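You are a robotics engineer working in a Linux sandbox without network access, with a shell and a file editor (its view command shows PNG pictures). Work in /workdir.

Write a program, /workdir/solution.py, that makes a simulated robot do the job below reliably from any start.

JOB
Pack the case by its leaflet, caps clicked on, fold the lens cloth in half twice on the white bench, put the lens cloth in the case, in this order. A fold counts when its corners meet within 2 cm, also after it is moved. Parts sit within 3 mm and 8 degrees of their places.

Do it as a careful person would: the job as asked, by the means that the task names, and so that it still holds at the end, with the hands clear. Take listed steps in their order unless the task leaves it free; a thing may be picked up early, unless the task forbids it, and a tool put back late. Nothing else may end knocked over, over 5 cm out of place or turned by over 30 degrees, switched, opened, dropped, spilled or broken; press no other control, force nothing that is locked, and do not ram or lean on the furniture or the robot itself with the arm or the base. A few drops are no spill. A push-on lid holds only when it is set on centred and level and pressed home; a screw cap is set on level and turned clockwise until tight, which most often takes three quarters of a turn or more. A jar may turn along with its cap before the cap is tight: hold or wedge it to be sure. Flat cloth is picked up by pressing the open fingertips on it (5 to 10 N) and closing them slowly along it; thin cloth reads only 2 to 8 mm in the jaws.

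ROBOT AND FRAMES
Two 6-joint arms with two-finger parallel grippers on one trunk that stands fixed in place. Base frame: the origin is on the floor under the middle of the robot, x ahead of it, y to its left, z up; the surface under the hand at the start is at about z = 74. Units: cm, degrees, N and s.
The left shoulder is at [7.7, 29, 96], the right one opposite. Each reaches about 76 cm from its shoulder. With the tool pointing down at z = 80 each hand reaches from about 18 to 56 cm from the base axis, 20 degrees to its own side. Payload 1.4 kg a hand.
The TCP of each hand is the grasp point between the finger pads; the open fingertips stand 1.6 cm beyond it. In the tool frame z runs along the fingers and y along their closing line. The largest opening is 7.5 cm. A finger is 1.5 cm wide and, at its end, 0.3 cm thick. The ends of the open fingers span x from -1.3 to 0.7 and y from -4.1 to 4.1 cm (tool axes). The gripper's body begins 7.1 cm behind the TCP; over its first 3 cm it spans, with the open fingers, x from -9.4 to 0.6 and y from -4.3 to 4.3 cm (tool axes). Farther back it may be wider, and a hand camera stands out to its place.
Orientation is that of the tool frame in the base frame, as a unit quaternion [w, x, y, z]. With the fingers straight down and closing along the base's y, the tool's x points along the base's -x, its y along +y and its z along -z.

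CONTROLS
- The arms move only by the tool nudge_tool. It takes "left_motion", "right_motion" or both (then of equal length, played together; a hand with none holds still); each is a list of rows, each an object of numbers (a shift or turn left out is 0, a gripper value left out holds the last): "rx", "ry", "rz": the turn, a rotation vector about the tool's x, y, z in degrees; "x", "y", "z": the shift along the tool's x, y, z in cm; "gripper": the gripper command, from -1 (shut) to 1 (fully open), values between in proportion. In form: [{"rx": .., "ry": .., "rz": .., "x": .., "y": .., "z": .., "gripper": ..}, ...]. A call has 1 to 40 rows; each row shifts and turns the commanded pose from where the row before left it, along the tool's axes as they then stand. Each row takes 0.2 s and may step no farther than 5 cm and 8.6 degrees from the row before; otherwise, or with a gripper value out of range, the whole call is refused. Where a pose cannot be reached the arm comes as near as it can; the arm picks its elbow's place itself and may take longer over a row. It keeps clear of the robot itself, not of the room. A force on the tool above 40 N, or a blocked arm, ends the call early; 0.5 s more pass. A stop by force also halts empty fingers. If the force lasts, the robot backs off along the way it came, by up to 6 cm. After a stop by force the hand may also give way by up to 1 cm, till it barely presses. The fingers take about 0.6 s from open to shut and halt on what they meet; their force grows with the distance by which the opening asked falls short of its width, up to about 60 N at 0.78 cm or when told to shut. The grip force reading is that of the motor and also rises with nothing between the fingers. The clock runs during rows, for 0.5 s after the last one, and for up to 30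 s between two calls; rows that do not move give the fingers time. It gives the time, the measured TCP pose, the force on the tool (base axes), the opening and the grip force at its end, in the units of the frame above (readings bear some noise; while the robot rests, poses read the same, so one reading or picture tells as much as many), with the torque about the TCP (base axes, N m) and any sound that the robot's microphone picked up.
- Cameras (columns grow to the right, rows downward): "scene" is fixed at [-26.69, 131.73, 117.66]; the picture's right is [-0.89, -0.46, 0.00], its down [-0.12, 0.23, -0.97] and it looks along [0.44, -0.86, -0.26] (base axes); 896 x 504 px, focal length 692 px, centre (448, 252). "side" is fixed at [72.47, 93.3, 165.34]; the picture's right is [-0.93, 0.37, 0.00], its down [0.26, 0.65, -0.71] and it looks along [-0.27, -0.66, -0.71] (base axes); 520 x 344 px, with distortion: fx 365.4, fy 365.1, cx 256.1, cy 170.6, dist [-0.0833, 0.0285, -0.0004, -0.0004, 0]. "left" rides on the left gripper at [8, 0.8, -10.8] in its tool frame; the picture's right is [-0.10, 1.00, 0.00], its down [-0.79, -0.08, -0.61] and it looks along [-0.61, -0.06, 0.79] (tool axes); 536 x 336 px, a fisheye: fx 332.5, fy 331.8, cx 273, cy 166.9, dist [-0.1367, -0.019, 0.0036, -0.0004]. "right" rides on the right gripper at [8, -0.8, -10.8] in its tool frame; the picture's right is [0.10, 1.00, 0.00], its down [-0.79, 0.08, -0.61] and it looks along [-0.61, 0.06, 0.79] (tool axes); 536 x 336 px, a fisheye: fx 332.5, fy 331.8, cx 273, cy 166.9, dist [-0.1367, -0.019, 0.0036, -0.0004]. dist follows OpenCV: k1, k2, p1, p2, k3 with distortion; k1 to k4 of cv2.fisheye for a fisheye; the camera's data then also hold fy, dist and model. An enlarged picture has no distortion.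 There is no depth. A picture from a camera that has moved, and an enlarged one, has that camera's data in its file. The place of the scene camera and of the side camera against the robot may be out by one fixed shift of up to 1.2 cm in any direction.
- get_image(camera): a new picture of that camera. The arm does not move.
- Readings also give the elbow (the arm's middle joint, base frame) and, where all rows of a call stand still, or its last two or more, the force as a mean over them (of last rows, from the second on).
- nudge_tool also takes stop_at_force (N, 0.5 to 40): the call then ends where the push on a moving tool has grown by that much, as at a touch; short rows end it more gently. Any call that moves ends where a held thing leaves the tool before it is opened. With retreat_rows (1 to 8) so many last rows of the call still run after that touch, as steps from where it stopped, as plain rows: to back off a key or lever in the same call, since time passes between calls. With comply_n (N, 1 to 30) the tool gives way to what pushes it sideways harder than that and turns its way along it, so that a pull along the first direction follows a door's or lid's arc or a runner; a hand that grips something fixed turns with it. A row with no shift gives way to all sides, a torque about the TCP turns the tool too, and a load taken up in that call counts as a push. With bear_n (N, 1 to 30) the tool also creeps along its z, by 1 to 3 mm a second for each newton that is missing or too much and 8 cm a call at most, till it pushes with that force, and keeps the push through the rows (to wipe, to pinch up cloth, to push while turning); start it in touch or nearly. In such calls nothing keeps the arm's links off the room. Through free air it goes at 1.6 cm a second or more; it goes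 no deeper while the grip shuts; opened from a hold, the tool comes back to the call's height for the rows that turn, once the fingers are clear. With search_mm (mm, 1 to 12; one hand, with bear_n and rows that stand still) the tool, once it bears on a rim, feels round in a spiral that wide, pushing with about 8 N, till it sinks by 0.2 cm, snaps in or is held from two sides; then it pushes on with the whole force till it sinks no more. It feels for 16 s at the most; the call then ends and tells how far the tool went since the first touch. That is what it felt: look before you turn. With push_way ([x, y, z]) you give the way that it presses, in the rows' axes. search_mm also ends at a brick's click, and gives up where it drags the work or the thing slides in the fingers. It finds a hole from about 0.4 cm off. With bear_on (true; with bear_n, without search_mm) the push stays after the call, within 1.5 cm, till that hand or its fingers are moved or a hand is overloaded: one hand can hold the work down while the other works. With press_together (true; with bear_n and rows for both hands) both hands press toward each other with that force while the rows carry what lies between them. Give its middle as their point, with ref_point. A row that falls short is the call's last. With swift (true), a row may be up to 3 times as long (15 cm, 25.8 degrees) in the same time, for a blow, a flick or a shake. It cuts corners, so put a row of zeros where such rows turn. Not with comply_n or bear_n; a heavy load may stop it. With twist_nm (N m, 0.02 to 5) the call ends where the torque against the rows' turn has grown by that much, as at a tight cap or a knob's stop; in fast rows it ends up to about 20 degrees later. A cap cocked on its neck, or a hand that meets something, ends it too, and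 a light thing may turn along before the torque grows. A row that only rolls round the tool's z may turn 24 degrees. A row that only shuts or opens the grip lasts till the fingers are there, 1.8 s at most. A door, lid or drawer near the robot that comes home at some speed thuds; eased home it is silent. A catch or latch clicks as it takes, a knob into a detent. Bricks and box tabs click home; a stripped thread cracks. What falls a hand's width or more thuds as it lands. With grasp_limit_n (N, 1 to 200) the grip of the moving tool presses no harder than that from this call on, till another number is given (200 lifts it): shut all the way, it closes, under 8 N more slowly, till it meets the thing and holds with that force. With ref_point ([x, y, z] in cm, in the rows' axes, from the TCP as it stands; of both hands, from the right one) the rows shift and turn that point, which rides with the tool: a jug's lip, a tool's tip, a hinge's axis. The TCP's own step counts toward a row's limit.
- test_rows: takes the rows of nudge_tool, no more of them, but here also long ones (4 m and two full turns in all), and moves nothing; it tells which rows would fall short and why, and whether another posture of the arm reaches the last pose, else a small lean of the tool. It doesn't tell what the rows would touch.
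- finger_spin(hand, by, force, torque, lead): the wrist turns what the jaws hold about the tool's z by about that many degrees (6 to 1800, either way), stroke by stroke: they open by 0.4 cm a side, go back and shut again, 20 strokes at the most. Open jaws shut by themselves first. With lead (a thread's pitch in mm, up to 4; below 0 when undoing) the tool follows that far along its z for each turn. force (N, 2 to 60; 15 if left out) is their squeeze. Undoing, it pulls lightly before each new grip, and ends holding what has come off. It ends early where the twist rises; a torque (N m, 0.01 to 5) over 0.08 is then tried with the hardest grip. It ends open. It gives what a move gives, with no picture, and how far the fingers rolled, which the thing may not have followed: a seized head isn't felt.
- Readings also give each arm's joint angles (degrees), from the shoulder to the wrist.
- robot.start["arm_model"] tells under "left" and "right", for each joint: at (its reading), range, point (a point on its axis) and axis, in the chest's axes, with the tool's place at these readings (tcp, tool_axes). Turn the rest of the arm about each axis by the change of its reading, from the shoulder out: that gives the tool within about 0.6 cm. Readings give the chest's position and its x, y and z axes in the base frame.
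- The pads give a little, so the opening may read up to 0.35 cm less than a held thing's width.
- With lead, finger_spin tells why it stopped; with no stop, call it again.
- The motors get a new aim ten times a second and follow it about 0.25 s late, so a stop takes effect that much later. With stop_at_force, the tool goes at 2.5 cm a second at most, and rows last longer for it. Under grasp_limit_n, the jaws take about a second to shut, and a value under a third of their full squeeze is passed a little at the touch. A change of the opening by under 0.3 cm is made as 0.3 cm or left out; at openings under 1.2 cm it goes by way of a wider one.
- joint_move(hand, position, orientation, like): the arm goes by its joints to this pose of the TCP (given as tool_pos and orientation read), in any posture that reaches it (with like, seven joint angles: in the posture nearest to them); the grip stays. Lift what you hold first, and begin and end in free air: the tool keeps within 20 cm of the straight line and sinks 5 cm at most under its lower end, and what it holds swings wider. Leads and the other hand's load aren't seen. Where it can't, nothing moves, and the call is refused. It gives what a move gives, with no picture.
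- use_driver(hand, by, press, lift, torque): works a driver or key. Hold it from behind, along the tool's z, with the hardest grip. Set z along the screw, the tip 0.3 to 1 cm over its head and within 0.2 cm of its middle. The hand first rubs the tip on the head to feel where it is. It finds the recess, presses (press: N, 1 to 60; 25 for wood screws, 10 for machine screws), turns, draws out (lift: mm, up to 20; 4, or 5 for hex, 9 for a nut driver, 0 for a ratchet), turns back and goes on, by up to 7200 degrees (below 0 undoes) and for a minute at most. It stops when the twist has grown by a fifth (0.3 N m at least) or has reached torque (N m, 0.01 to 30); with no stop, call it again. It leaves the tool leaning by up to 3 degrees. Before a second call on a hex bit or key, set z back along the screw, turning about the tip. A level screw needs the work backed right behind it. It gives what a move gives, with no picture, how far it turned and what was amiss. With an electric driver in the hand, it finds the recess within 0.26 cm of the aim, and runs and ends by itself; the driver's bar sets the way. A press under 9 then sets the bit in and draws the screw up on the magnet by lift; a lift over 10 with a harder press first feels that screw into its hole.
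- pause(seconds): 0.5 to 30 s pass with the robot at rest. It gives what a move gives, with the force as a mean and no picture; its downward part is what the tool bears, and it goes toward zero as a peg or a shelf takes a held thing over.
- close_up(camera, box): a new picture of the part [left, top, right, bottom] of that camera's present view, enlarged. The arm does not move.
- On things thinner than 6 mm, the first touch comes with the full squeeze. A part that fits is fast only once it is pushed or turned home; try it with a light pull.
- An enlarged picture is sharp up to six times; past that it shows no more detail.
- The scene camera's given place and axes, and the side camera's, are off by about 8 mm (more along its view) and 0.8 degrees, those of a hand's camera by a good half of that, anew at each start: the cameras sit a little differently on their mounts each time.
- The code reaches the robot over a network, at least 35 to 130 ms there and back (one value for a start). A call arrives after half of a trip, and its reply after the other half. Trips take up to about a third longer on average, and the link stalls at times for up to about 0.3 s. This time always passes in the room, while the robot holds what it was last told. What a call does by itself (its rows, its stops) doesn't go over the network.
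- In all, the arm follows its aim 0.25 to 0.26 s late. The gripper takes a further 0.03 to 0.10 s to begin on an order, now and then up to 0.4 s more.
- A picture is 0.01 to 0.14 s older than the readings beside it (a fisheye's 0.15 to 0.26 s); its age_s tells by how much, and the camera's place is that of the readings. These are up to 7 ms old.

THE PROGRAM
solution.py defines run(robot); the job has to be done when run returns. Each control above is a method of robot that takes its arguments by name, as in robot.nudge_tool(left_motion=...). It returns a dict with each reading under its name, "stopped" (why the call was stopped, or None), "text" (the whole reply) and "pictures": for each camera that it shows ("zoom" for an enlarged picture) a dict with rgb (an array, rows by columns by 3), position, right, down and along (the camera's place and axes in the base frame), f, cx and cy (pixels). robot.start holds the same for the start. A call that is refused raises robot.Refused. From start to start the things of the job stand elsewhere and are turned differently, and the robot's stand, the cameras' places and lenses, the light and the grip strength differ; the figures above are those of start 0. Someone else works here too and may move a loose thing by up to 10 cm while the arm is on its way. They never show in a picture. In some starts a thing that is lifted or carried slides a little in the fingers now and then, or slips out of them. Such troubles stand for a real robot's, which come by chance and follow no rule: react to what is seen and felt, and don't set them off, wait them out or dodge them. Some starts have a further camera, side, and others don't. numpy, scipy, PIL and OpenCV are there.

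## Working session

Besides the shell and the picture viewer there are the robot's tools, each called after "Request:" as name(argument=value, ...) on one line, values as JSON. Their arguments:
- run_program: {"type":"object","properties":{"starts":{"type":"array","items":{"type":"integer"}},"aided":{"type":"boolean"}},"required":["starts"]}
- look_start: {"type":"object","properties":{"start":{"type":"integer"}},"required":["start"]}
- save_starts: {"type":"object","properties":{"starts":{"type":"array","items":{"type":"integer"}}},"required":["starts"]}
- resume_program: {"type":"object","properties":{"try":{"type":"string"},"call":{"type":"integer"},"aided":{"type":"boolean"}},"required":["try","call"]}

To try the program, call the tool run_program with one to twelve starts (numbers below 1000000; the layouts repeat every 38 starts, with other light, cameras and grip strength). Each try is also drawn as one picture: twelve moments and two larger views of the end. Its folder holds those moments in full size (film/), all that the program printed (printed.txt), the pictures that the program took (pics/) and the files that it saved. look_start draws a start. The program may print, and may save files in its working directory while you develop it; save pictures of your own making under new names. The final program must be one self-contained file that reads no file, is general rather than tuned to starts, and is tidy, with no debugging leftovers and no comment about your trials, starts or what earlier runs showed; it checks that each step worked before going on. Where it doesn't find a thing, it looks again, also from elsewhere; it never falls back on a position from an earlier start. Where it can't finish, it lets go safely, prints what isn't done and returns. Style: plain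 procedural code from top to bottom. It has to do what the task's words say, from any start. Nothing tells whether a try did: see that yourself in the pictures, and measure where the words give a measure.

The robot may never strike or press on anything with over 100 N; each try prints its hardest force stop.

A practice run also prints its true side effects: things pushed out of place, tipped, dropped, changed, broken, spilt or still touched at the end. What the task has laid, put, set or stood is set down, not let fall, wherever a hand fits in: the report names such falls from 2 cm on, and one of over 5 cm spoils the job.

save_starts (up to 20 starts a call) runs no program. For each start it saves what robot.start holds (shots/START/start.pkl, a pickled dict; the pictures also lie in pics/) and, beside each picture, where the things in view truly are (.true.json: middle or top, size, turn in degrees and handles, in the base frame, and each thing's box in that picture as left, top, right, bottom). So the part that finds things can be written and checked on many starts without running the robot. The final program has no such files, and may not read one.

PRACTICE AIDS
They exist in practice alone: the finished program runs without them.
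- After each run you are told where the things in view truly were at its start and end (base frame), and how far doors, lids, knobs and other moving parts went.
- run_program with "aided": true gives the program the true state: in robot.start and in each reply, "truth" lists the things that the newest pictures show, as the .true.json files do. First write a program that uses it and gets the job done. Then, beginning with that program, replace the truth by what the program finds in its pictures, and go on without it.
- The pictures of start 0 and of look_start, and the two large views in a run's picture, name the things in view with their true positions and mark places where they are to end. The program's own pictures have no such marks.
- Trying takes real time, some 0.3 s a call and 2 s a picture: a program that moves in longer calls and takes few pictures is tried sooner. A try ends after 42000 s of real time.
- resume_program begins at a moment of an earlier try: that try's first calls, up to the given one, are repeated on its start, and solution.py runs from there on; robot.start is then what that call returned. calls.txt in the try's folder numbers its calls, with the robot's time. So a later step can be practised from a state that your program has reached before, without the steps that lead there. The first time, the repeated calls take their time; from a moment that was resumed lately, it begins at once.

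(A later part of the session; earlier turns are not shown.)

```bash
cd /workdir/dev; ls; wc -l p*.py; cat p8.py
```

```text
b.sh
b2.py
bak1
bak2
bay.py
bc.py
bc2.py
c0.py
cal.pkl
cl.py
cn.py
cr.py
cx.py
dbg.py
dp.py
dup.py
e.py
e1.py
e2.py
e3.py
e4.py
e5.py
ed.py
f1.py
f1s.py
f2.py
f3.py
feas.py
feas2.py
fin.py
final_v1.py
fl.py
fs.py
g1.py
g2.py
gp.py
hg.py
k1.py
last.py
last.sh
lay.py
laymont.py
lg.py
lib0.py
log.txt
lv.py
ly.py
ly2.py
ly3.py
mc.py
mk.sh
mock.py
mont.py
mv.py
mv2.py
nip.py
off.py
old1
p1.py
p2.py
p3.py
p3_v13.py
p4.py
p5.py
p6.py
p7.py
p7_v4.py
p7_v5.py
p7_v6.py
p8.py
p8_old.py
p8_sfold.py
p8_v10.py
p8_v11.py
p8_v12.py
p8_v13.py
p8_v14.py
p8_v15.py
p8_v2.py
p8_v3.py
p8_v4.py
p8_v5.py
p8_v6.py
p8_v7.py
p8_v8.py
p8_v9.py
p9.py
pa.py
pf.py
pg.py
ph.py
pv.py
queue.txt
r1.py
r2.py
rg.py
rim.py
rt.py
rx.py
sc.py
sg.py
sh.py
sight.pkl
sight2.pkl
sp.py
sq
stg.py
stops.py
summ.py
sv.py
sw.py
sw2.py
t1.py
t10.py
t11.py
t12.py
t13.py
t14.py
t15.py
t16.py
t17.py
t18.py
t19.py
t2.py
t20.py
t21.py
t22.py
t23.py
t24.py
t25.py
t26.py
t27.py
t28.py
t29.py
t3.py
t30.py
t31.py
t32.py
t33.py
t34.py
t35.py
t36.py
t4.py
t40.py
t41.py
t42.py
t5.py
t50.py
t51.py
t52.py
t53.py
t6.py
t60.py
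t61.py
t62.py
t63.py
t64.py
t7.py
t70.py
t71.py
t72.py
t73.py
t74.py
t75.py
t76.py
t8.py
t80.py
t81.py
t82.py
t83.py
t9.py
t90.py
t91.py
t92.py
tr.py
tv.py
un.py
v.py
v1.py
v2.py
v3.py
va2.py
var.py
vis0.py
vv.py
vw.py
wt.py
x1.py
x10.py
x11.py
x12.py
x13.py
x14.py
x15.py
x16.py
x17.py
x18.py
x19.py
x2.py
x20.py
x21.py
x22.py
x23.py
x24.py
x25.py
x26.py
x27.py
x28.py
x29.py
x3.py
x30.py
x31.py
x32.py
x4.py
x40.py
x41.py
x5.py
x50.py
x51.py
x52.py
x6.py
x60.py
x7.py
x8.py
x9.py
y0.py
y1.py
y2.py
y3.py
y4.py
z1.py
z2.py
z3.py
z4.py
z5.py
z6.py
z7.py
z8.py
z9.py
za.py
zb.py
zc.py
zm.py
zs
zv.py
   207 p1.py
   256 p2.py
   300 p3.py
   295 p3_v13.py
   313 p4.py
    87 p5.py
   359 p6.py
   117 p7.py
   114 p7_v4.py
   128 p7_v5.py
   114 p7_v6.py
   545 p8.py
   180 p8_old.py
   366 p8_sfold.py
   505 p8_v10.py
   505 p8_v11.py
   510 p8_v12.py
   529 p8_v13.py
   532 p8_v14.py
   534 p8_v15.py
   313 p8_v2.py
   318 p8_v3.py
   352 p8_v4.py
   407 p8_v5.py
   441 p8_v6.py
   438 p8_v7.py
   465 p8_v8.py
   512 p8_v9.py
    66 p9.py
    17 pa.py
    13 pf.py
    16 pg.py
    13 ph.py
    17 pv.py
  9884 total
# ---------------------------------------------------------------- handling the cloth

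TIP = shift(.7, 0, 1.6)     # the corner of the fingertips that meets the bench
INSET = 1.2                 # how far from the cloth's side the fingertips pinch
LEANS = np.array([(turn, pitch, roll) for turn in range(-36, 37, 12) for pitch in (-15, -5, 5, 15, 25, 35, 40, 45)
                  for roll in range(-45, 61, 15)], float)
UPRIGHT = LEANS[(LEANS[:, 2] == 0) & (LEANS[:, 1] > 0)]
# First fold: how far past the middle each hand pinches, and its roll in laying down.
PAST, ROLL = {'left': .17, 'right': -.13}, {'left': 15, 'right': 45}
SKEW = -2                   # degrees by which these pinches are turned, against the shear between the halves
GIRTH = np.array([8, 8, 8, 8, 6, 5, 4.5, 4.5, 4.5, 4.5])    # radii of an arm, from the shoulder to the hand
LOOSE, STRICT = (25, 50, 45), (10, 30, 12)      # leeways of a lean
NO_WAY = 50                 # the cost of what cannot be done
# Ways of the fingertips: distance to the side on which the cloth comes to lie, and height.
HOVER = np.array([(0, 0), (0, 7)])
LAY = np.array([(20, 14.5), (19, 12.2), (14, 10.3), (9, 7), (5, 3.5), (0, 1.2)])
# Scooping: the opening, how far beyond the cloth's edge the sweeping finger lands, and the lean onto that finger.
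GAPE, STAND, TILT = 5.9, 2.1, 4.0
SWING = .8                  # degrees by which the line of the hands turns for each cm of laying down
PULLS = (13, 17, 21)        # how far the strip may be drawn in as its near end is lifted
# How far a scooped corner comes to lie beyond the fingertips, ahead and to the left. A thin hold has more cloth in it.
HEM = {'thick': np.array([2.55, .45]), 'thin': np.array([2.95, .25])}
EDGE = {'left': 2.9, 'right': 1.1}      # how far from the strip's sides the hands scoop


def leaning(points, yaw, leans):
    """Tool poses with the fingertips at the points, for each lean (turn, pitch and roll) from the yaw."""
    turn, pitch, roll = np.reshape(leans, (-1, 3)).T
    R = Rotation.from_euler('ZXY', np.c_[yaw + turn, roll, 180 - pitch], degrees=True).as_matrix()
    poses = np.tile(np.eye(4), np.shape(points)[:-1] + (len(R), 1, 1))
    poses[..., :3, :3], poses[..., :3, 3] = R, np.asarray(points)[..., None, :] - R @ TIP[:3, 3]
    return poses


def way_points(places, line, way):
    """The points of a way that ends at each of the places, coming from the left of the line."""
    xy = np.reshape(places, (-1, 1, 2)) + way[:, :1] * direction(line + 90)
    return np.dstack([xy, np.broadcast_to(BENCH + way[:, 1], xy.shape[:2])])


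def lean_costs(hand, points, yaw, leans, liked=(0, 15, 0), fence=(0, np.inf), leeway=LOOSE):
    """What each lean costs at each point; much if out of reach, in the way of things, or beyond the fence.

    The fence keeps the hands apart. It is given by its bearing and its distance from the fingertips.
    """
    hull = few_hand_points(5) - TIP[:3, 3]
    cloud = hull[hull[:, 2] < -3] @ leaning(np.zeros(3), yaw, leans)[:, :3, :3].transpose(0, 2, 1)
    room = joint_room(hand, leaning(points, yaw, leans))
    free = (room > -8) & ((cloud[..., :2] @ direction(fence[0])).max(1) < fence[1])
    index = np.nonzero(free)
    cloud = points[index[:-1]][:, None] + cloud[index[-1]]
    free[index] = (on_map(W['floor'], cloud) < cloud[..., 2] - 1).all(1)
    return (3 * np.exp(-np.maximum(room, -8) / 3) + NO_WAY * (room < 0) + 9 * NO_WAY * ~free
            + (((leans - liked) / leeway) ** 2).sum(1))


def line_ends(middles, line, span):
    """Place, yaw and fence of each hand on a line: far apart both face along it, close together they face each other."""
    left, right = (middles + s * span / 2 * direction(line) for s in (1, -1))
    if span > 20:
        return {'right': (right, line, (line, 7.5)), 'left': (left, line, (line + 180, span - 9))}
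    return {'right': (right, line, (line, 3.5)), 'left': (left, line + 180, (line + 180, 2.4))}


def skeleton(hand, poses):
    """Middles of balls, with the radii in GIRTH, that fill the arm at each of the poses."""
    q = np.radians(joints_for(hand, poses))
    out = np.c_[direction(-SIDE[hand] * np.degrees(q[:, 0])), np.zeros(len(q))]
    angles = np.c_[q[:, 1], q[:, 1] + q[:, 2] - np.pi / 2, q[:, 1] + q[:, 2]][:, [0, 0, 0, 1, 2, 2, 2, 2], None]
    links = np.array([8.8, 8.8, 8.8, 6, 6.1, 6.1, 6.1, 6.1])[:, None] * (np.sin(angles) * out[:, None] + np.cos(angles) * [0, 0, 1])
    arm = [6, 30 * SIDE[hand], 96] + 2 * out[:, None] + np.cumsum(links, 1)
    return np.hstack([arm, placed_points(poses, np.array([(-4.4, 0, -16.6), (-4.4, 0, -11)]))])


def lean_pair(point, line, span, liked, leeway=LOOSE):
    """The cost and the poses of the best leans for both hands around a point, with the arms clear of each other."""
    costs, poses, balls = [], [], []
    for hand, (place, yaw, fence) in line_ends(point[:2], line, span).items():
        cost = lean_costs(hand, np.r_[place, point[2]][None], yaw, LEANS, liked[hand], fence, leeway)[0]
        good = cost.argsort()[:60]
        costs.append(cost[good])
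        poses.append(leaning(np.r_[place, point[2]], yaw, LEANS[good]))
        balls.append(skeleton(hand, poses[-1]))
    gaps = (norm(balls[0][:, None, :, None] - balls[1][:, None]) - GIRTH[:, None] - GIRTH).min((2, 3))
    cost = costs[0][:, None] + costs[1] + np.exp(np.minimum(4 - gaps, 6))
    i, j = np.unravel_index(cost.argmin(), cost.shape)
    note(('gap', gaps[i, j]))
    return cost[i, j], {'right': poses[0][i], 'left': poses[1][j]}


def both_cost(middles, line, span, way):
    """For each middle the cost of having both hands upright on the line, at the heights of the way."""
    return sum(lean_costs(hand, way_points(places, line, way), yaw, UPRIGHT, fence=fence).mean(1).min(-1)
               for hand, (places, yaw, fence) in line_ends(middles, line, span).items())


def lay_cost(end, line, span):
    """The cost of drawing the hanging cloth down till the fingertips are around the end."""
    liked, way = {hand: (0, 20, ROLL[hand]) for hand in SIDE}, LAY[[0, 3, -1]]
    return np.mean([lean_pair(point, line + SWING * aside, span, liked, LOOSE if aside else STRICT)[0]
                    for point, aside in zip(way_points(end, line, way)[0], way[:, 0])])


def flip_costs(middles, line, width, length, pull):
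    """For each middle of a strip, the cost of laying its near end on its far end."""
    ahead, span = direction(line - 90), width - sum(EDGE.values())
    starts = middles - (length / 2 - 3) * ahead
    room = (middles - pull * ahead)[:, 0] - abs(ahead[1]) * width / 2 - W['front']
    return (both_cost(starts - ahead, line, span, HOVER) + both_cost(starts - (pull - 8) * ahead, line, span, np.array([(0, 13)]))
            + both_cost(starts + (length - 1 - pull) * ahead, line, span, HOVER) + room / 15 + NO_WAY * (room < 2) + (pull - 13) / 2)


def free_places(line, width, length, step=2.0):
    """Middles at which such a rectangle lies on the bench, clear of all things."""
    middles = grid_points(np.arange(W['front'] + 6, 62, step), np.arange(-40, 40, step))[:, :2]
    ground = spots((middles[:, None], line, width, length), *grid_points(*[np.linspace(-1, 1, 15)] * 2).T[:2])
    return middles[((on_map(W['floor'], ground) == BENCH) & (ground[..., 0] > W['front'])).all(1)]


def cheapest(options, what):
    """The rest of the option whose first entry, its cost, is the lowest."""
    best = min(options, key=lambda option: option[0], default=[np.inf])
    note(('cost', what, round(best[0], 1)))
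    if best[0] > NO_WAY / 3:
        raise Trouble('there is no way to ' + what)
    return best[1:]


def fingertips(hand):
    return (tool_now(hand) @ TIP)[:3, 3]


def gather(hands, widths, steps=np.zeros(3)):
    """Closes the fingers through the widths while each hand's command is shifted by the steps.

    A fold that slips between the fingers stops the robot; then the rest is sent anew.
    """
    steps = np.broadcast_to(steps, (len(widths), 3))
    angles = {hand: np.array([joints_for(hand, shift(*step) @ W['command'][hand]) for step in steps]) for hand in hands}
    rows = np.arange(len(widths))
    for _ in range(4):
        if send({hand: q[rows] for hand, q in angles.items()}, widths[rows]):
            break
        done = abs(widths - max(map(opening, hands))).argmin()
        rows = np.r_[done, done:len(widths)]


def bear_down(hand, force):
    for _ in range(3):
        height = fingertips(hand)[2]
        if press(hand, TIP, force) and height - fingertips(hand)[2] < .6:
            break


def land(hand, down, width, force):
    """Presses the open fingertips on the cloth at the pose."""
    glide(hand, shift(z=.8) @ down, 1.5, width)
    settle(hand, shift(z=.8) @ down, within=(.15, .15, .4, .7, .7, 3))
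    glide(hand, shift(z=-.2) @ down, .4)
    bear_down(hand, force)


def pinch(hands, width, sweep=(0, 0)):
    """Closes the fingers along the cloth on which they press; gives the hands that have not got it.

    With a sweep the hands move that way meanwhile, so that the finger on that side stays where it is.
    The press is eased before the fingers shut, or cloth would jam under them.
    """
    W['squeeze'].update(dict.fromkeys(hands, 200))
    widths = np.arange(width, 1.25, -.35 if any(sweep) else -.2)
    gather(hands, widths, np.c_[np.outer((width - widths) / 2 + 1.3, sweep), (widths - width) / 20])
    for hand in hands:
        press(hand, TIP, 1.5)
    gather(hands, np.zeros(2))
    for hand in hands:
        press(hand, TIP, 0)
        if opening(hand) > .6 and any(sweep):       # a layer is caught under a fingertip
            note(('aim', 'jam', hand, opening(hand)))
            glide(hand, shift(z=.5) @ tool_now(hand), .2, opening(hand) + .35)
            gather([hand], np.zeros(3))
            note(('aim', 'jam', hand, opening(hand)))
    return [hand for hand in hands if opening(hand) < .08]


def scoop(downs, inward):
    """Gathers all layers at an edge of the cloth: one finger sweeps in over the bench while the other stays on the cloth."""
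    for hand, down in downs.items():
        tip = (down @ TIP)[:3, 3]
        land(hand, pose(rot(TILT * np.r_[inward[1], -inward[0], 0]), tip) @ shift(*-tip) @ down, GAPE, 6)
    note('landed2')
    return pinch(downs, GAPE, inward)


def glide_all(ends):
    follow(paths_to({hand: tool_now(hand) for hand in ends}, ends, 1))


def lift(hands, height):
    glide_all({hand: shift(z=height) @ tool_now(hand) for hand in hands})


def unpinch(hands, width, height=6):
    """Opens the fingers and lifts them off."""
    widths = np.minimum(np.arange(1.3, width + 1, .6), width)
    follow({hand: [tool_now(hand)] * len(widths) for hand in hands}, widths)
    lift(hands, height)


def slide(piece, goal, goal_line):
    """Draws the flat cloth over the bench under both fingertips, till its middle lies at the goal."""
    middle, line, width, length = piece
    steps = np.linspace(0, 1, 3 + int(max(norm(goal - middle), abs(goal_line - line) / 3) / 1.5))
    frames = np.array([pose(rot([0, 0, line - 90 + k * (goal_line - line)]), [*(middle + k * (goal - middle)), BENCH])
                       for k in steps])
    options = []
    for x, y, _ in grid_points(np.array([-1, 0, 1]) * (length / 2 - 5), np.array([-1, 0, 1]) * (width / 2 - 5.5)):
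        way = apply(frames[-1], [x, y, 0]) - apply(frames[0], [x, y, 0])
        lead = unit(way) @ (apply(frames[0], [x, y, 0]) - frames[0][:3, 3])
        for hand in SIDE:
            for yaw in range(-180, 180, 30):
                for pitch in (5, 20, 35):
                    poses = frames @ tool([x, y, 0], yaw, pitch) @ inv(TIP)
                    room, cloud = joint_room(hand, poses).min(), placed_points(poses, few_hand_points(6))
                    if room > 2 and (on_map(W['floor'], cloud) < cloud[..., 2] + 1).all():
                        options.append((-norm(way) - lead + pitch / 10 + 20 / room, hand, poses))
    hand, poses = cheapest(options, 'slide the cloth into reach')
    use(hand)
    travel(hand, shift(z=2) @ poses[0], 6)
    settle(hand, shift(z=.6) @ poses[0], within=(.5, .5, .4, .6, .6, 5))
    follow({hand: [poses[0]] * 8 + list(poses)}, bear_n=3)
    lag = (poses[-1] @ TIP)[:2, 3] - fingertips(hand)[:2]       # the soft wrist stays behind by about as much each time
    follow({hand: path_to(tool_now(hand), shift(*lag) @ poses[-1], least=8)}, bear_n=3)
    glide(hand, shift(z=4) @ tool_now(hand), 1.5)


def flat_costs(middles, line, width, length):
    """For each middle of the flat cloth, the cost of folding it there; it must not hang over the bench's edge."""
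    room = middles[..., 0] - abs(direction(line)) @ [width, length] / 2 - W['front']
    return both_cost(middles, line, width - 2 * INSET, HOVER) + np.exp(-room / 1.2) / 2
< truncated lines 521-548 >
...H + 5.5 and (cloud[:, 2] > on_map(W['floor'], cloud) + 1.5).all():
            hidden = ~usable(view, project(view, apply(view['tool'] @ inv(T), around)))
            options.append((hidden.sum() + tilt / 25 + height / 15 + np.maximum(1 - joint_room(hand, T), 0), T))
    return cheapest(options, 'look at the cloth')[0]


def upright_lean(hand, place, yaw, fence):
    return UPRIGHT[lean_costs(hand, way_points(place, 0, HOVER), yaw, UPRIGHT, fence=fence)[0].sum(0).argmin()]


def view_from_above(hand, down, places):
    """Takes a picture of the places and then hovers over the pose."""
    travel(hand, pose_to_see(hand, down, places), 4)
    view = look(hand)
    glide(hand, shift(z=4) @ down)
    return view


def aim_between(hand, down, piece):
    """Moves the pose for a pinch at the hand's side of the flat cloth till it is midway between the two corners."""
    line, place, out = piece[1], (down @ TIP)[:2, 3], direction(piece[1]) * SIDE[hand]
    corners, ahead = spots(piece, [1, -1], SIDE[hand]), direction(line - 90)
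    view = view_from_above(hand, down, corners)
    seen = [see_corner(view, corner, bearing(corner - piece[0])) for corner in corners]
    edge = see_edge(view, place + INSET * out - 2.5 * ahead, 5 * ahead, -out)
    moves = [found - corner for found, corner in zip(seen, corners) if found is not None]
    note(('aim', hand, *seen, edge))
    if edge is None and not moves:
        raise Trouble('the cloth is not where it was')
    if len(moves) == 2 and abs((moves[0] - moves[1]) @ ahead) > 2:      # one of them does not lie flat
        moves = [min(moves, key=lambda move: abs(move @ ahead))]
    moved = np.mean(moves or [np.zeros(2)], 0)
    return shift(*(moved @ ahead + PAST[hand]) * ahead + (moved @ out if edge is None else -edge) * out) @ down


def move_line(point, line, span, liked, leeway=LOOSE, width=None):
    """Brings the fingertips of both hands together onto a line around a point; with a width they open on the way."""
    for _ in range(3):
        left, right = fingertips('left'), fingertips('right')
        start, start_line, ways = (left + right) / 2, bearing(left - right), {hand: [tool_now(hand)] for hand in SIDE}
        for k in np.linspace(0, 1, 2 + int(max(norm(point - start) / 6, abs(line - start_line) / 15)))[1:]:
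            poses = lean_pair(start + k * (point - start), start_line + k * (line - start_line), span, liked, leeway)[1]
            for hand, way in paths_to({hand: way[-1] for hand, way in ways.items()}, poses, .4 if width else 1.5, 4).items():
                ways[hand] += way
        widths = width and np.minimum(opening('left') + .7 * np.arange(2, len(ways['left']) + 1), width)
        done = follow({hand: way[1:] for hand, way in ways.items()}, widths)
        if min(map(opening, SIDE)) < .06:
            raise Trouble('the cloth slipped from the fingers')
        if done:
            return poses
    raise Trouble('the hands met something')


def plan_strip(piece):
    """Where the fingertips end the first fold, and on what line, so that both hands reach the strip for the second."""
    middle, line, width, length = piece
    span, options = width - 2 * INSET, []
    for margin in (1.7, .8):
        W['floor'] = floor_map(margin)
        for goal_line in range(-20, 31, 10):
            middles, left = free_places(goal_line, width + 2 * margin, length / 2 + 3, 1.5), direction(goal_line + 90)
            ends = middles - (length / 4 - 2.3) * left
            cost = np.min([np.mean([flip_costs(middles + astray * left, goal_line + 90, length / 2, width, pull)
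                                    for astray in (0, 1.5 * margin)], 0) for pull in PULLS], 0) + norm(middles - middle) / 100
            for i in (cost + both_cost(ends, goal_line, span, LAY[-1:]) / 10).argsort()[:12]:
                options.append(((cost[i] + lay_cost(ends[i], goal_line, span)) / 5 + abs(goal_line) / 500, ends[i], goal_line))
        if any(option[0] < 3 for option in options):
            break
    return cheapest(options, 'lay down the folded cloth')


def fold_first(piece):
    """Lifts the cloth by both ends of its midline, so that the halves hang together, and draws it down as a strip."""
    middle, line, width, length = piece
    goal, goal_line = plan_strip(piece)
    W['floor'] = floor_map(.8)
    leans, downs = {}, {}
    park('left')
    for hand, (place, yaw, fence) in line_ends(middle, line, width - 2 * INSET).items():
        leans[hand] = upright_lean(hand, place, yaw, fence)
        downs[hand] = aim_between(hand, leaning(np.r_[place, BENCH], yaw + SKEW, leans[hand])[0], piece)
    note(('fold', goal, goal_line, *leans.values()))
    empty = list(downs)
    for gape in (4.2, 4.6, 5.2):
        for hand in empty:
            land(hand, downs[hand], gape, 8)
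        pinch(empty, gape)
        lift(empty, 1.5)
        empty = [hand for hand in SIDE if opening(hand) < .08]
        if not empty:
            break
        note(('aim', 'again', empty))
        lift(empty, 2)
    else:
        raise Trouble('the hands did not get the cloth')
    note('pinched')
    left, right = fingertips('left'), fingertips('right')
    span, rolled = norm(left - right) - .3, {hand: (0, leans[hand][1], ROLL[hand]) for hand in SIDE}
    lift(SIDE, 2)
    move_line((left + right) / 2 + [0, 0, 15.5], bearing(left - right), span, leans)
    for k, point in enumerate(way_points(goal, goal_line, LAY)[0]):
        move_line(point, goal_line + SWING * LAY[k, 0], span, *((leans,) if k < 1 else (rolled,) if k < 4 else (rolled, STRICT)))
    unpinch(SIDE, 3.5)
    note('rel')
    park_both()
    return goal + (length / 4 - 2.3) * direction(goal_line + 90), goal_line + 90, length / 2, width


def scoop_end(piece):
    """Scoops up both layers of the strip's near end. Gives the leans, and how far from the side the left hand holds."""
    _, line, width, _ = piece
    axes = direction(line + np.array([-90, 0]))
    ends = line_ends(spots(piece, -1, 0) + [GAPE / 2 - STAND, (EDGE['right'] - EDGE['left']) / 2] @ axes, line, width - sum(EDGE.values()))
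    leans, corners, empty = {hand: upright_lean(hand, *end) for hand, end in ends.items()}, {}, list(ends)
    park('left')
    for _ in range(4):
        downs = {}
        for hand in empty:
            corner, down = spots(piece, -1, SIDE[hand]), leaning(np.r_[ends[hand][0], BENCH], ends[hand][1], leans[hand])[0]
            seen = see_corner(view_from_above(hand, down, [corner]), corner, line + 90 - 45 * SIDE[hand])
            note(('aim', hand, corner, seen))
            corners[hand] = corner if seen is None else seen
            downs[hand] = shift(*corners[hand] - corner) @ down
        empty = scoop(downs, axes[0])
        note('shut2')
        if not empty:
            inset, holds = (corners['left'] - fingertips('left')[:2]) @ axes[1], {hand: tool_now(hand) for hand in SIDE}
            glide_all({hand: shift(*.9 * axes[0], 4) @ T for hand, T in holds.items()})
            left_behind = cloth_share(look('left'), corners['left'] + [1.2, -1.5] @ axes, .8)
            note(('aim', 'behind', round(left_behind, 2)))
            note('lifted2')
            empty = [hand for hand in SIDE if opening(hand) < .08 or hand == 'left' and left_behind > .4]
            if not empty:
                return leans, inset
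            glide_all({hand: shift(*-axes[0] * (hand in empty), .5) @ T for hand, T in holds.items()})
        unpinch(empty, 3)
    raise Trouble('the hands do not get both layers of the cloth')


def smooth_hem(laid, axes):
    """Lets go of the rolled hem and unrolls it: one finger holds the cloth down behind it while the other opens over it."""
    unpinch(laid, 2, 1.5)
    follow({hand: [shift(z=z) @ tool_now(hand) for z in (.7, 1.4, 2.3, 3.5)] for hand in laid}, 3.5)
    note('free2')
    skim = rot(-4 * np.r_[axes[1], 0])
    for hand, T in laid.items():
        back = np.r_[(T @ TIP)[:2, 3] - 3 * axes[0], BENCH]
        down = pose(skim @ tool(back, *heading(T))[:3, :3], back) @ inv(TIP)
        glide(hand, shift(z=5) @ down, 1.5, 1.2)
        land(hand, down, 1.2, 4)
    note('borne2')
    widths = np.arange(1.6, 7.3, .4)
    gather(laid, widths, np.outer((widths - 1.2) / 2 + 1, skim[:, :2] @ axes[0]))
    note('stroked2')


def fold_second(piece):
    """Lays the strip's near end on its far end and strokes it flat."""
    middle, line, width, length = piece
    axes = direction(line + np.array([-90, 0]))
    pull = cheapest([(flip_costs(middle[None], line, width, length, pull)[0] / 5, pull) for pull in PULLS], 'fold the strip')[0]
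    leans, inset = scoop_end(piece)
    start, across = (fingertips('left') + fingertips('right'))[:2] / 2, (fingertips('left') - fingertips('right'))[:2]
    span, turn, hem = norm(across) - .2, 0, HEM['thin' if opening('left') < .32 else 'thick']
    for along, z in (6.1 - pull, 13), (9.1 - pull, 10.5):
        move_line(np.r_[start + along * axes[0], BENCH + z], bearing(across), span, leans)
    note('way2')
    far = spots(piece, 1, 1) + [-pull, 2.4] @ axes
    for along, aside, z in (-5, 1.5, 5), (-2.5, 1.5, 2.7), (0, .5, 1.8), (0, 0, .8):
        end = far + ([along, aside - inset] - hem) @ axes - span / 2 * direction(line + turn)
        poses = move_line(np.r_[end, BENCH + z], line + turn, span, leans, STRICT)
        seen = see_corner(look('left'), far, line - 45) if aside else None
        note(('aim', 'far', far, seen, round(inset, 1)))
        far = far if seen is None else seen
        other = see_corner(look('right'), far - width * axes[1], line - 135, height=1.2) if aside and not along else None
        turn = turn if other is None else np.clip(bearing(far - other) - line, -6, 6)
    for hand, T in poses.items():
        settle(hand, T @ TIP, TIP, (.15, .15, .3, 4, 4, 8), 4)
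    note('laid2')
    smooth_hem(poses, axes)
    lift(SIDE, 7)
    note('rel2')
    park('right')
    W['active'] = 'left'
    return far - [length / 4, width / 2] @ axes, line, width, length / 2


# ---------------------------------------------------------------- bringing the folded cloth into the case

NIP = 2.5       # how far from the closed corner the fingertips pinch
TRAIL = 10.0    # how far behind the fingertips lies the point about which the dragged cloth turns
LANE = -21.0    # the x, in the case's frame, along which it passes the case


def drag_way(place, course, reach):
    """Points of the fingertips and courses that draw the cloth along the front of the case and slantwise into the bay.

    The cloth's middle is reach behind the fingertips.
    """
    case = W['scene']['case']
    slant = direction(45)
    pivot = apply(inv(case), np.r_[place - TRAIL * direction(course), BENCH])[:2]
    stations = [(LANE, min(pivot[1] - 8, CASE_HALF[1] + 12)), BAY_MIDDLE + LANE * slant / slant[0],
                BAY_MIDDLE - (TRAIL - reach + .8) * slant]
    stations = stations[2 if pivot[1] - pivot[0] < BAY_MIDDLE[1] + 4 else 1 if pivot[1] < CASE_HALF[1] + 14 else 0:]
    pivots, courses = [pivot], [course - bearing(case[:, 0])]
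    for station in stations:
        turn = (bearing(station - pivots[-1]) - courses[-1] + 180) % 360 - 180
        swing, run = 1 + int(abs(turn) / 9), 1 + int(norm(station - pivots[-1]) / 2)
        pivots += [pivots[-1]] * swing + list(np.linspace(pivots[-1], station, run + 1)[1:])
        courses += list(courses[-1] + turn * np.minimum(np.arange(1, swing + run + 1) / swing, 1))
    xy = np.array(pivots) + TRAIL * direction(np.array(courses))
    outside = (abs(xy) - CASE_HALF).max(1)
    heights = np.interp(outside, [4, 8], [CASE_RIM + 1.5, 1.6])
    return apply(case, np.c_[xy, heights]), np.array(courses) + bearing(case[:, 0])


def plan_drag(points, courses):
    """The hand, its pose for the pinch and its poses along as much of the way as is best done with one hold."""
    holds = []
    for hand in SIDE:
        for flip in (0, 180):
            along = np.array([lean_costs(hand, p[None], c + flip, LEANS, (0, 20, 0))[0] for p, c in zip(points, courses)])
            take = np.array([lean_costs(hand, way_points(p[:2], 0, HOVER), c + flip, UPRIGHT, (0, 20, 0))[0].mean(0)
                             for p, c in zip(points, courses)]) + (UPRIGHT[:, 0] / 12) ** 2 + 9 * (points[:, 2:] > BENCH + 2)
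            holds.append((hand, flip, along, take))
    rest = np.zeros(len(points))
    for i in range(len(points) - 2, -1, -1):
        options = [(2 + take[i].min() + np.maximum.accumulate(along[i:].min(1))[1:] + rest[i + 1:], hand, flip, along, take)
                   for hand, flip, along, take in holds]
        cost, hand, flip, along, take = min(options, key=lambda option: option[0].min())
        rest[i] = cost.min()
    cheapest([(rest[0] - 4,)], 'bring the cloth to the case')
    poses = [leaning(p, c + flip, LEANS[k])[0] for p, c, k in zip(points[:cost.argmin() + 2], courses, along.argmin(1))]
    return hand, leaning(np.r_[points[0, :2], BENCH], courses[0] + flip, UPRIGHT[take[0].argmin()])[0], poses


def drag(hand, down, poses):
    """Pinches the cloth at the pose down and draws it through the poses, as far as it stays in the fingers."""
    land(hand, down, 6, 5)
    if pinch([hand], 6):
        return
    note('nipped')
    way = sum((path_to(A, B, 1.5, 5) for A, B in zip([tool_now(hand)] + poses, poses)), [])
    for i in range(0, len(way), 12):
        if not follow({hand: way[i:i + 12]}) or opening(hand) < .08:
            return
        note('dragged')
    glide(hand, shift(z=BENCH + 1.2 - fingertips(hand)[2]) @ tool_now(hand), .6)


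def stow(piece, course):
    """Draws the folded cloth by its closed corner, which points along the course, till it is seen in the bay."""
    for _ in range(7):
        middle, line, width, length = piece
        reach = np.hypot(width, length) / 2 - NIP
        place = middle + reach * direction(course)
        points, courses = drag_way(place, course, reach)
        hand, down, poses = plan_drag(points, courses)
        note(('drag', hand, place, course, heading(down), len(poses), len(points)))
        use(hand)
        travel(hand, shift(z=7) @ down, 6)
        corner = place + NIP * direction(course)
        seen = see_corner(look(hand), corner, course, 4, .7)
        drag(hand, down if seen is None else shift(*seen - corner) @ down, poses[1:])
        course = courses[norm(points[:, :2] - fingertips(hand)[:2]).argmin()]
        piece = fingertips(hand)[:2] - reach * direction(course), course + 45, width, length
        unpinch([hand], 4.5)
        note('left')
        piece = rectangle(see_cloth(hand, piece), course + 45)
        course = piece[1] - 45
        note(('aim', 'bay', apply(inv(W['scene']['case']), [*piece[0], BENCH])[:2] - BAY_MIDDLE, piece[1:]))
        if max(piece[2:]) > 1.5 * max(width, length):
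            raise Trouble('the cloth has come unfolded')
        if (abs(apply(inv(W['scene']['case']), [*piece[0], BENCH])[:2] - BAY_MIDDLE) < 3).all():
            return
    raise Trouble('the cloth does not get into the bay')
```

```bash
cd /workdir/dev; cat p9.py; cat zc.py; cat z4.py; cat z9.py; cat v.py; cat b.sh
```

```text
# ---------------------------------------------------------------- the job

def let_cloth_go():
    """Lowers what the hands hold of the cloth, lets go and gets the hands out of the way."""
    holding = [hand for hand in SIDE if opening(hand) < 1.2]
    if holding:
        follow(paths_to({hand: tool_now(hand) for hand in holding},
                        {hand: shift(z=on_map(W['floor'], fingertips(hand)) + 1.5 - fingertips(hand)[2]) @ tool_now(hand)
                         for hand in holding}, 1))
        unpinch(holding, 4)
    back_off()
    park_both()


def fold_cloth():
    """Folds the cloth twice, looking at its outline before and after each step. Gives the packet's rectangle."""
    piece = rectangle(W['cloth']) if len(W['cloth']) else (apply(W['scene']['case'], [-8, 35, 0])[:2], 90, 40, 40)
    piece, slides = rectangle(see_cloth('left', piece)), 0
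    side = (piece[2] + piece[3]) / 2
    for _ in range(10):
        try:
            if min(piece[2:]) > .75 * side:
                slides += 1
                if slides > 4 or not bring_near(piece):
                    note(('stage', 'FLAT', piece))
                    piece = fold_first(piece)
            elif piece[3] > .75 * side:
                note(('stage', 'STRIP', piece))
                piece = fold_second(piece)
            elif piece[2] < .75 * side:
                note(('stage', 'PACKET', piece))
                return piece
        except Trouble:
            note(('trouble',))
            let_cloth_go()
        piece = rectangle(see_cloth('left', piece), piece[1])
    raise Trouble('the cloth does not get folded')


def run(robot):
    W.update({'robot': robot, 'reply': robot.start, 'heard': '', 'active': None, 'command': {}, 'open view': {},
              'scene': {}, 'lost': {}, 'missed': [], 'clicked': set(), 'adrift': set(),
              'whites': {hand: [] for hand in SIDE}})
    for key, value in (('offset', np.zeros(6)), ('drift', np.zeros(3)), ('mount', np.eye(4)), ('sag', np.zeros(6)),
                       ('squeeze', 200)):
        W[key] = dict.fromkeys(SIDE, value)
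    to_do = ['packing the case', 'folding the cloth', 'putting the cloth in the case']
    try:
        views = survey()
        W['front'], W['cloth'] = find_front(views), cloth_outline(views)[0]
        pack_case()
        to_do.pop(0)
        note(('stage', 'PACKED', None))
        W['floor'] = floor_map(1.5)
        packet = fold_cloth()
        to_do.pop(0)
        stow(packet, packet[1] + 135)
        to_do.pop(0)
        park(W['active'])
    except Trouble as trouble:
        note(('trouble',))
        print('Not done: %s, as %s.' % (', '.join(to_do) or 'parking the hand', trouble))
        with contextlib.suppress(Trouble):
            let_cloth_go() if 'floor' in W else back_off()


def lg(tag):
    r=tc()
    if r is None: return
    a=FR['u'];u,v,z=r[:,:2]@a,r[:,:2]@[-a[1],a[0]],r[:,2]
    log('LG',tag,*np.round([(u[1]+u[2]-u[0]-u[3])/2,(v[1]+v[2]-v[0]-v[3])/2,u[1]-u[2],v[1]-v[2],u[0]-u[3],v[0]-v[3],z[1]-z[3],z[2]-z[3],norm(r[:,None]-r[None]).max()],2))
_smooth=smooth_hem
def smooth_hem(laid, axes):
    _smooth(laid, axes);lift(SIDE,5);lg('first')
    skim = rot(-4 * np.r_[axes[1], 0]);hand='left';T=laid[hand]
    back = np.r_[(T @ TIP)[:2, 3] - 2.5 * axes[0], BENCH]
    down = pose(skim @ tool(back, *heading(T))[:3, :3], back) @ inv(TIP)
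    start=shift(*-RUN*axes[0],1.6)@down
    glide(hand, shift(z=3) @ start, 1.5, 1.2);glide(hand,start,1.5);settle(hand,start,within=(.15,.15,.3,.7,.7,3))
    glide(hand, shift(z=0) @ down, .4);lg('combed')
    bear_down(hand,4);lg('borne')
    widths = np.arange(1.6, 7.3, .4)
    gather([hand], widths, np.outer((widths - 1.2) / 2 + 1, skim[:, :2] @ axes[0]));lg('second')
def stow(packet, course):
    global GAPE,STAND,TILT
    GAPE,STAND,TILT=4.7,1.5,6
    FR['follow']=0;FR['u']=direction(packet[1]-90);lg('free')
    case=W['scene']['case'];off=90 if GRIP=='loop' else 180
    goal=apply(case,[0,29,0])[:2];piece=packet
    for k in range(2):
        if k and abs(piece[0]-goal).max()<2 and abs(piece[1]-270+off)<8: break
        slide(piece,goal,270-off)
        piece=rectangle(see_cloth(W['active'],(goal,270-off,*piece[2:])),270-off);log('slid',piece,goal)
    FR['u']=direction(piece[1]-90);lg('slid')
    out=direction(piece[1]+off);half=piece[3 if GRIP=='loop' else 2]/2;edge=piece[0]+half*out;hand='right';use(hand)
    place=edge-(GAPE/2-STAND)*out;yaw=piece[1]+off-270
    cost=lean_costs(hand,way_points(place,0,HOVER),yaw,UPRIGHT)[0].sum(0)+(UPRIGHT[:,0]/4)**2
    down=leaning(np.r_[place,BENCH],yaw,UPRIGHT[cost.argmin()])[0];side=direction(yaw)
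    found=see_edge(view_from_above(hand,down,[edge]),edge-2*side,4*side,-out);log('edge',found,heading(down))
    down=shift(*-(found or 0)*out)@down
    empty=scoop({hand:down},-out);lg('gripped');log('w',opening(hand))
    if not MOCK: shot('grip',hand)
    for tag,y,z in (('up',18,3.7),('on',1,3.7),('bay',-10.5,3.7),('out',-36,3.7),('down',-38,1.2)):
        p=apply(case,[0,y,z]);glide(hand,leaning(p,0,[0,heading(down)[1],0])[0],1.5);lg(tag)
    unpinch([hand],4);lg('end')
    if not MOCK: shot('end',hand)
GRIP,RUN='loop',3
ZOOM=()

def pack_case(): pass
def verdict(): pass
def stow(*a): pass
_run4=run
def run(robot):
    globals().update(VAR.get(START,{}))
    if START in VAR: print(VAR[START])
    try: _run4(robot)
    except Exception: log(traceback.format_exc());print('CRASH',traceback.format_exc()[-200:])
    dump()
VAR={}
def tipstate(tag,way,stays):
    r=tc();c=np.zeros((4,3)) if r is None else np.c_[(r[:,:2]-FR['o'])@np.c_[FR['u'],[-FR['u'][1],FR['u'][0]]],r[:,2]-74]
    log('  ',tag,*['| %.2f %.1f %.1f'%(fingertips(h)@way+opening(h)/2-stays[h],np.degrees(tool_now(h)[2,1]*np.sign(tool_now(h)[:3,1]@way)),opening(h)) for h in SIDE],c[:,0].round(1),c[1:3,2].round(1))

FR['pics']=()
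_note2=note
def note(tag):
    _note2(tag)
    if tag in ZOOM and not MOCK:
        v=look('left');z=close_look(v,fingertips('left')*[1,1,0]+[0,0,75 if tag in('free2','rel2') else fingertips('left')[2]+.5],5);save(tag,cv2.resize((z['image']*z['white']).clip(0,255).astype(np.uint8)[...,::-1],(240,240),interpolation=cv2.INTER_AREA))
ZOOM=('lifted2','laid2','free2','rel2')
def starts(k,n=12): return [2204+38*(k+i//3)+(11,4,30)[i%3] for i in range(n)]

V=[dict(GRIP=g,RUN=r) for g in ('loop','crease') for r in (2.5,4.5)]
VAR=dict(zip(starts(34),[V[i%4] for i in range(12)]))
#!/bin/bash
cd /workdir/dev; ./mk.sh p1.py p2.py p3.py p4.py p5.py p6.py p7.py p8.py p9.py dbg.py cx.py rx.py y0.py y4.py z1.py "$@"
```

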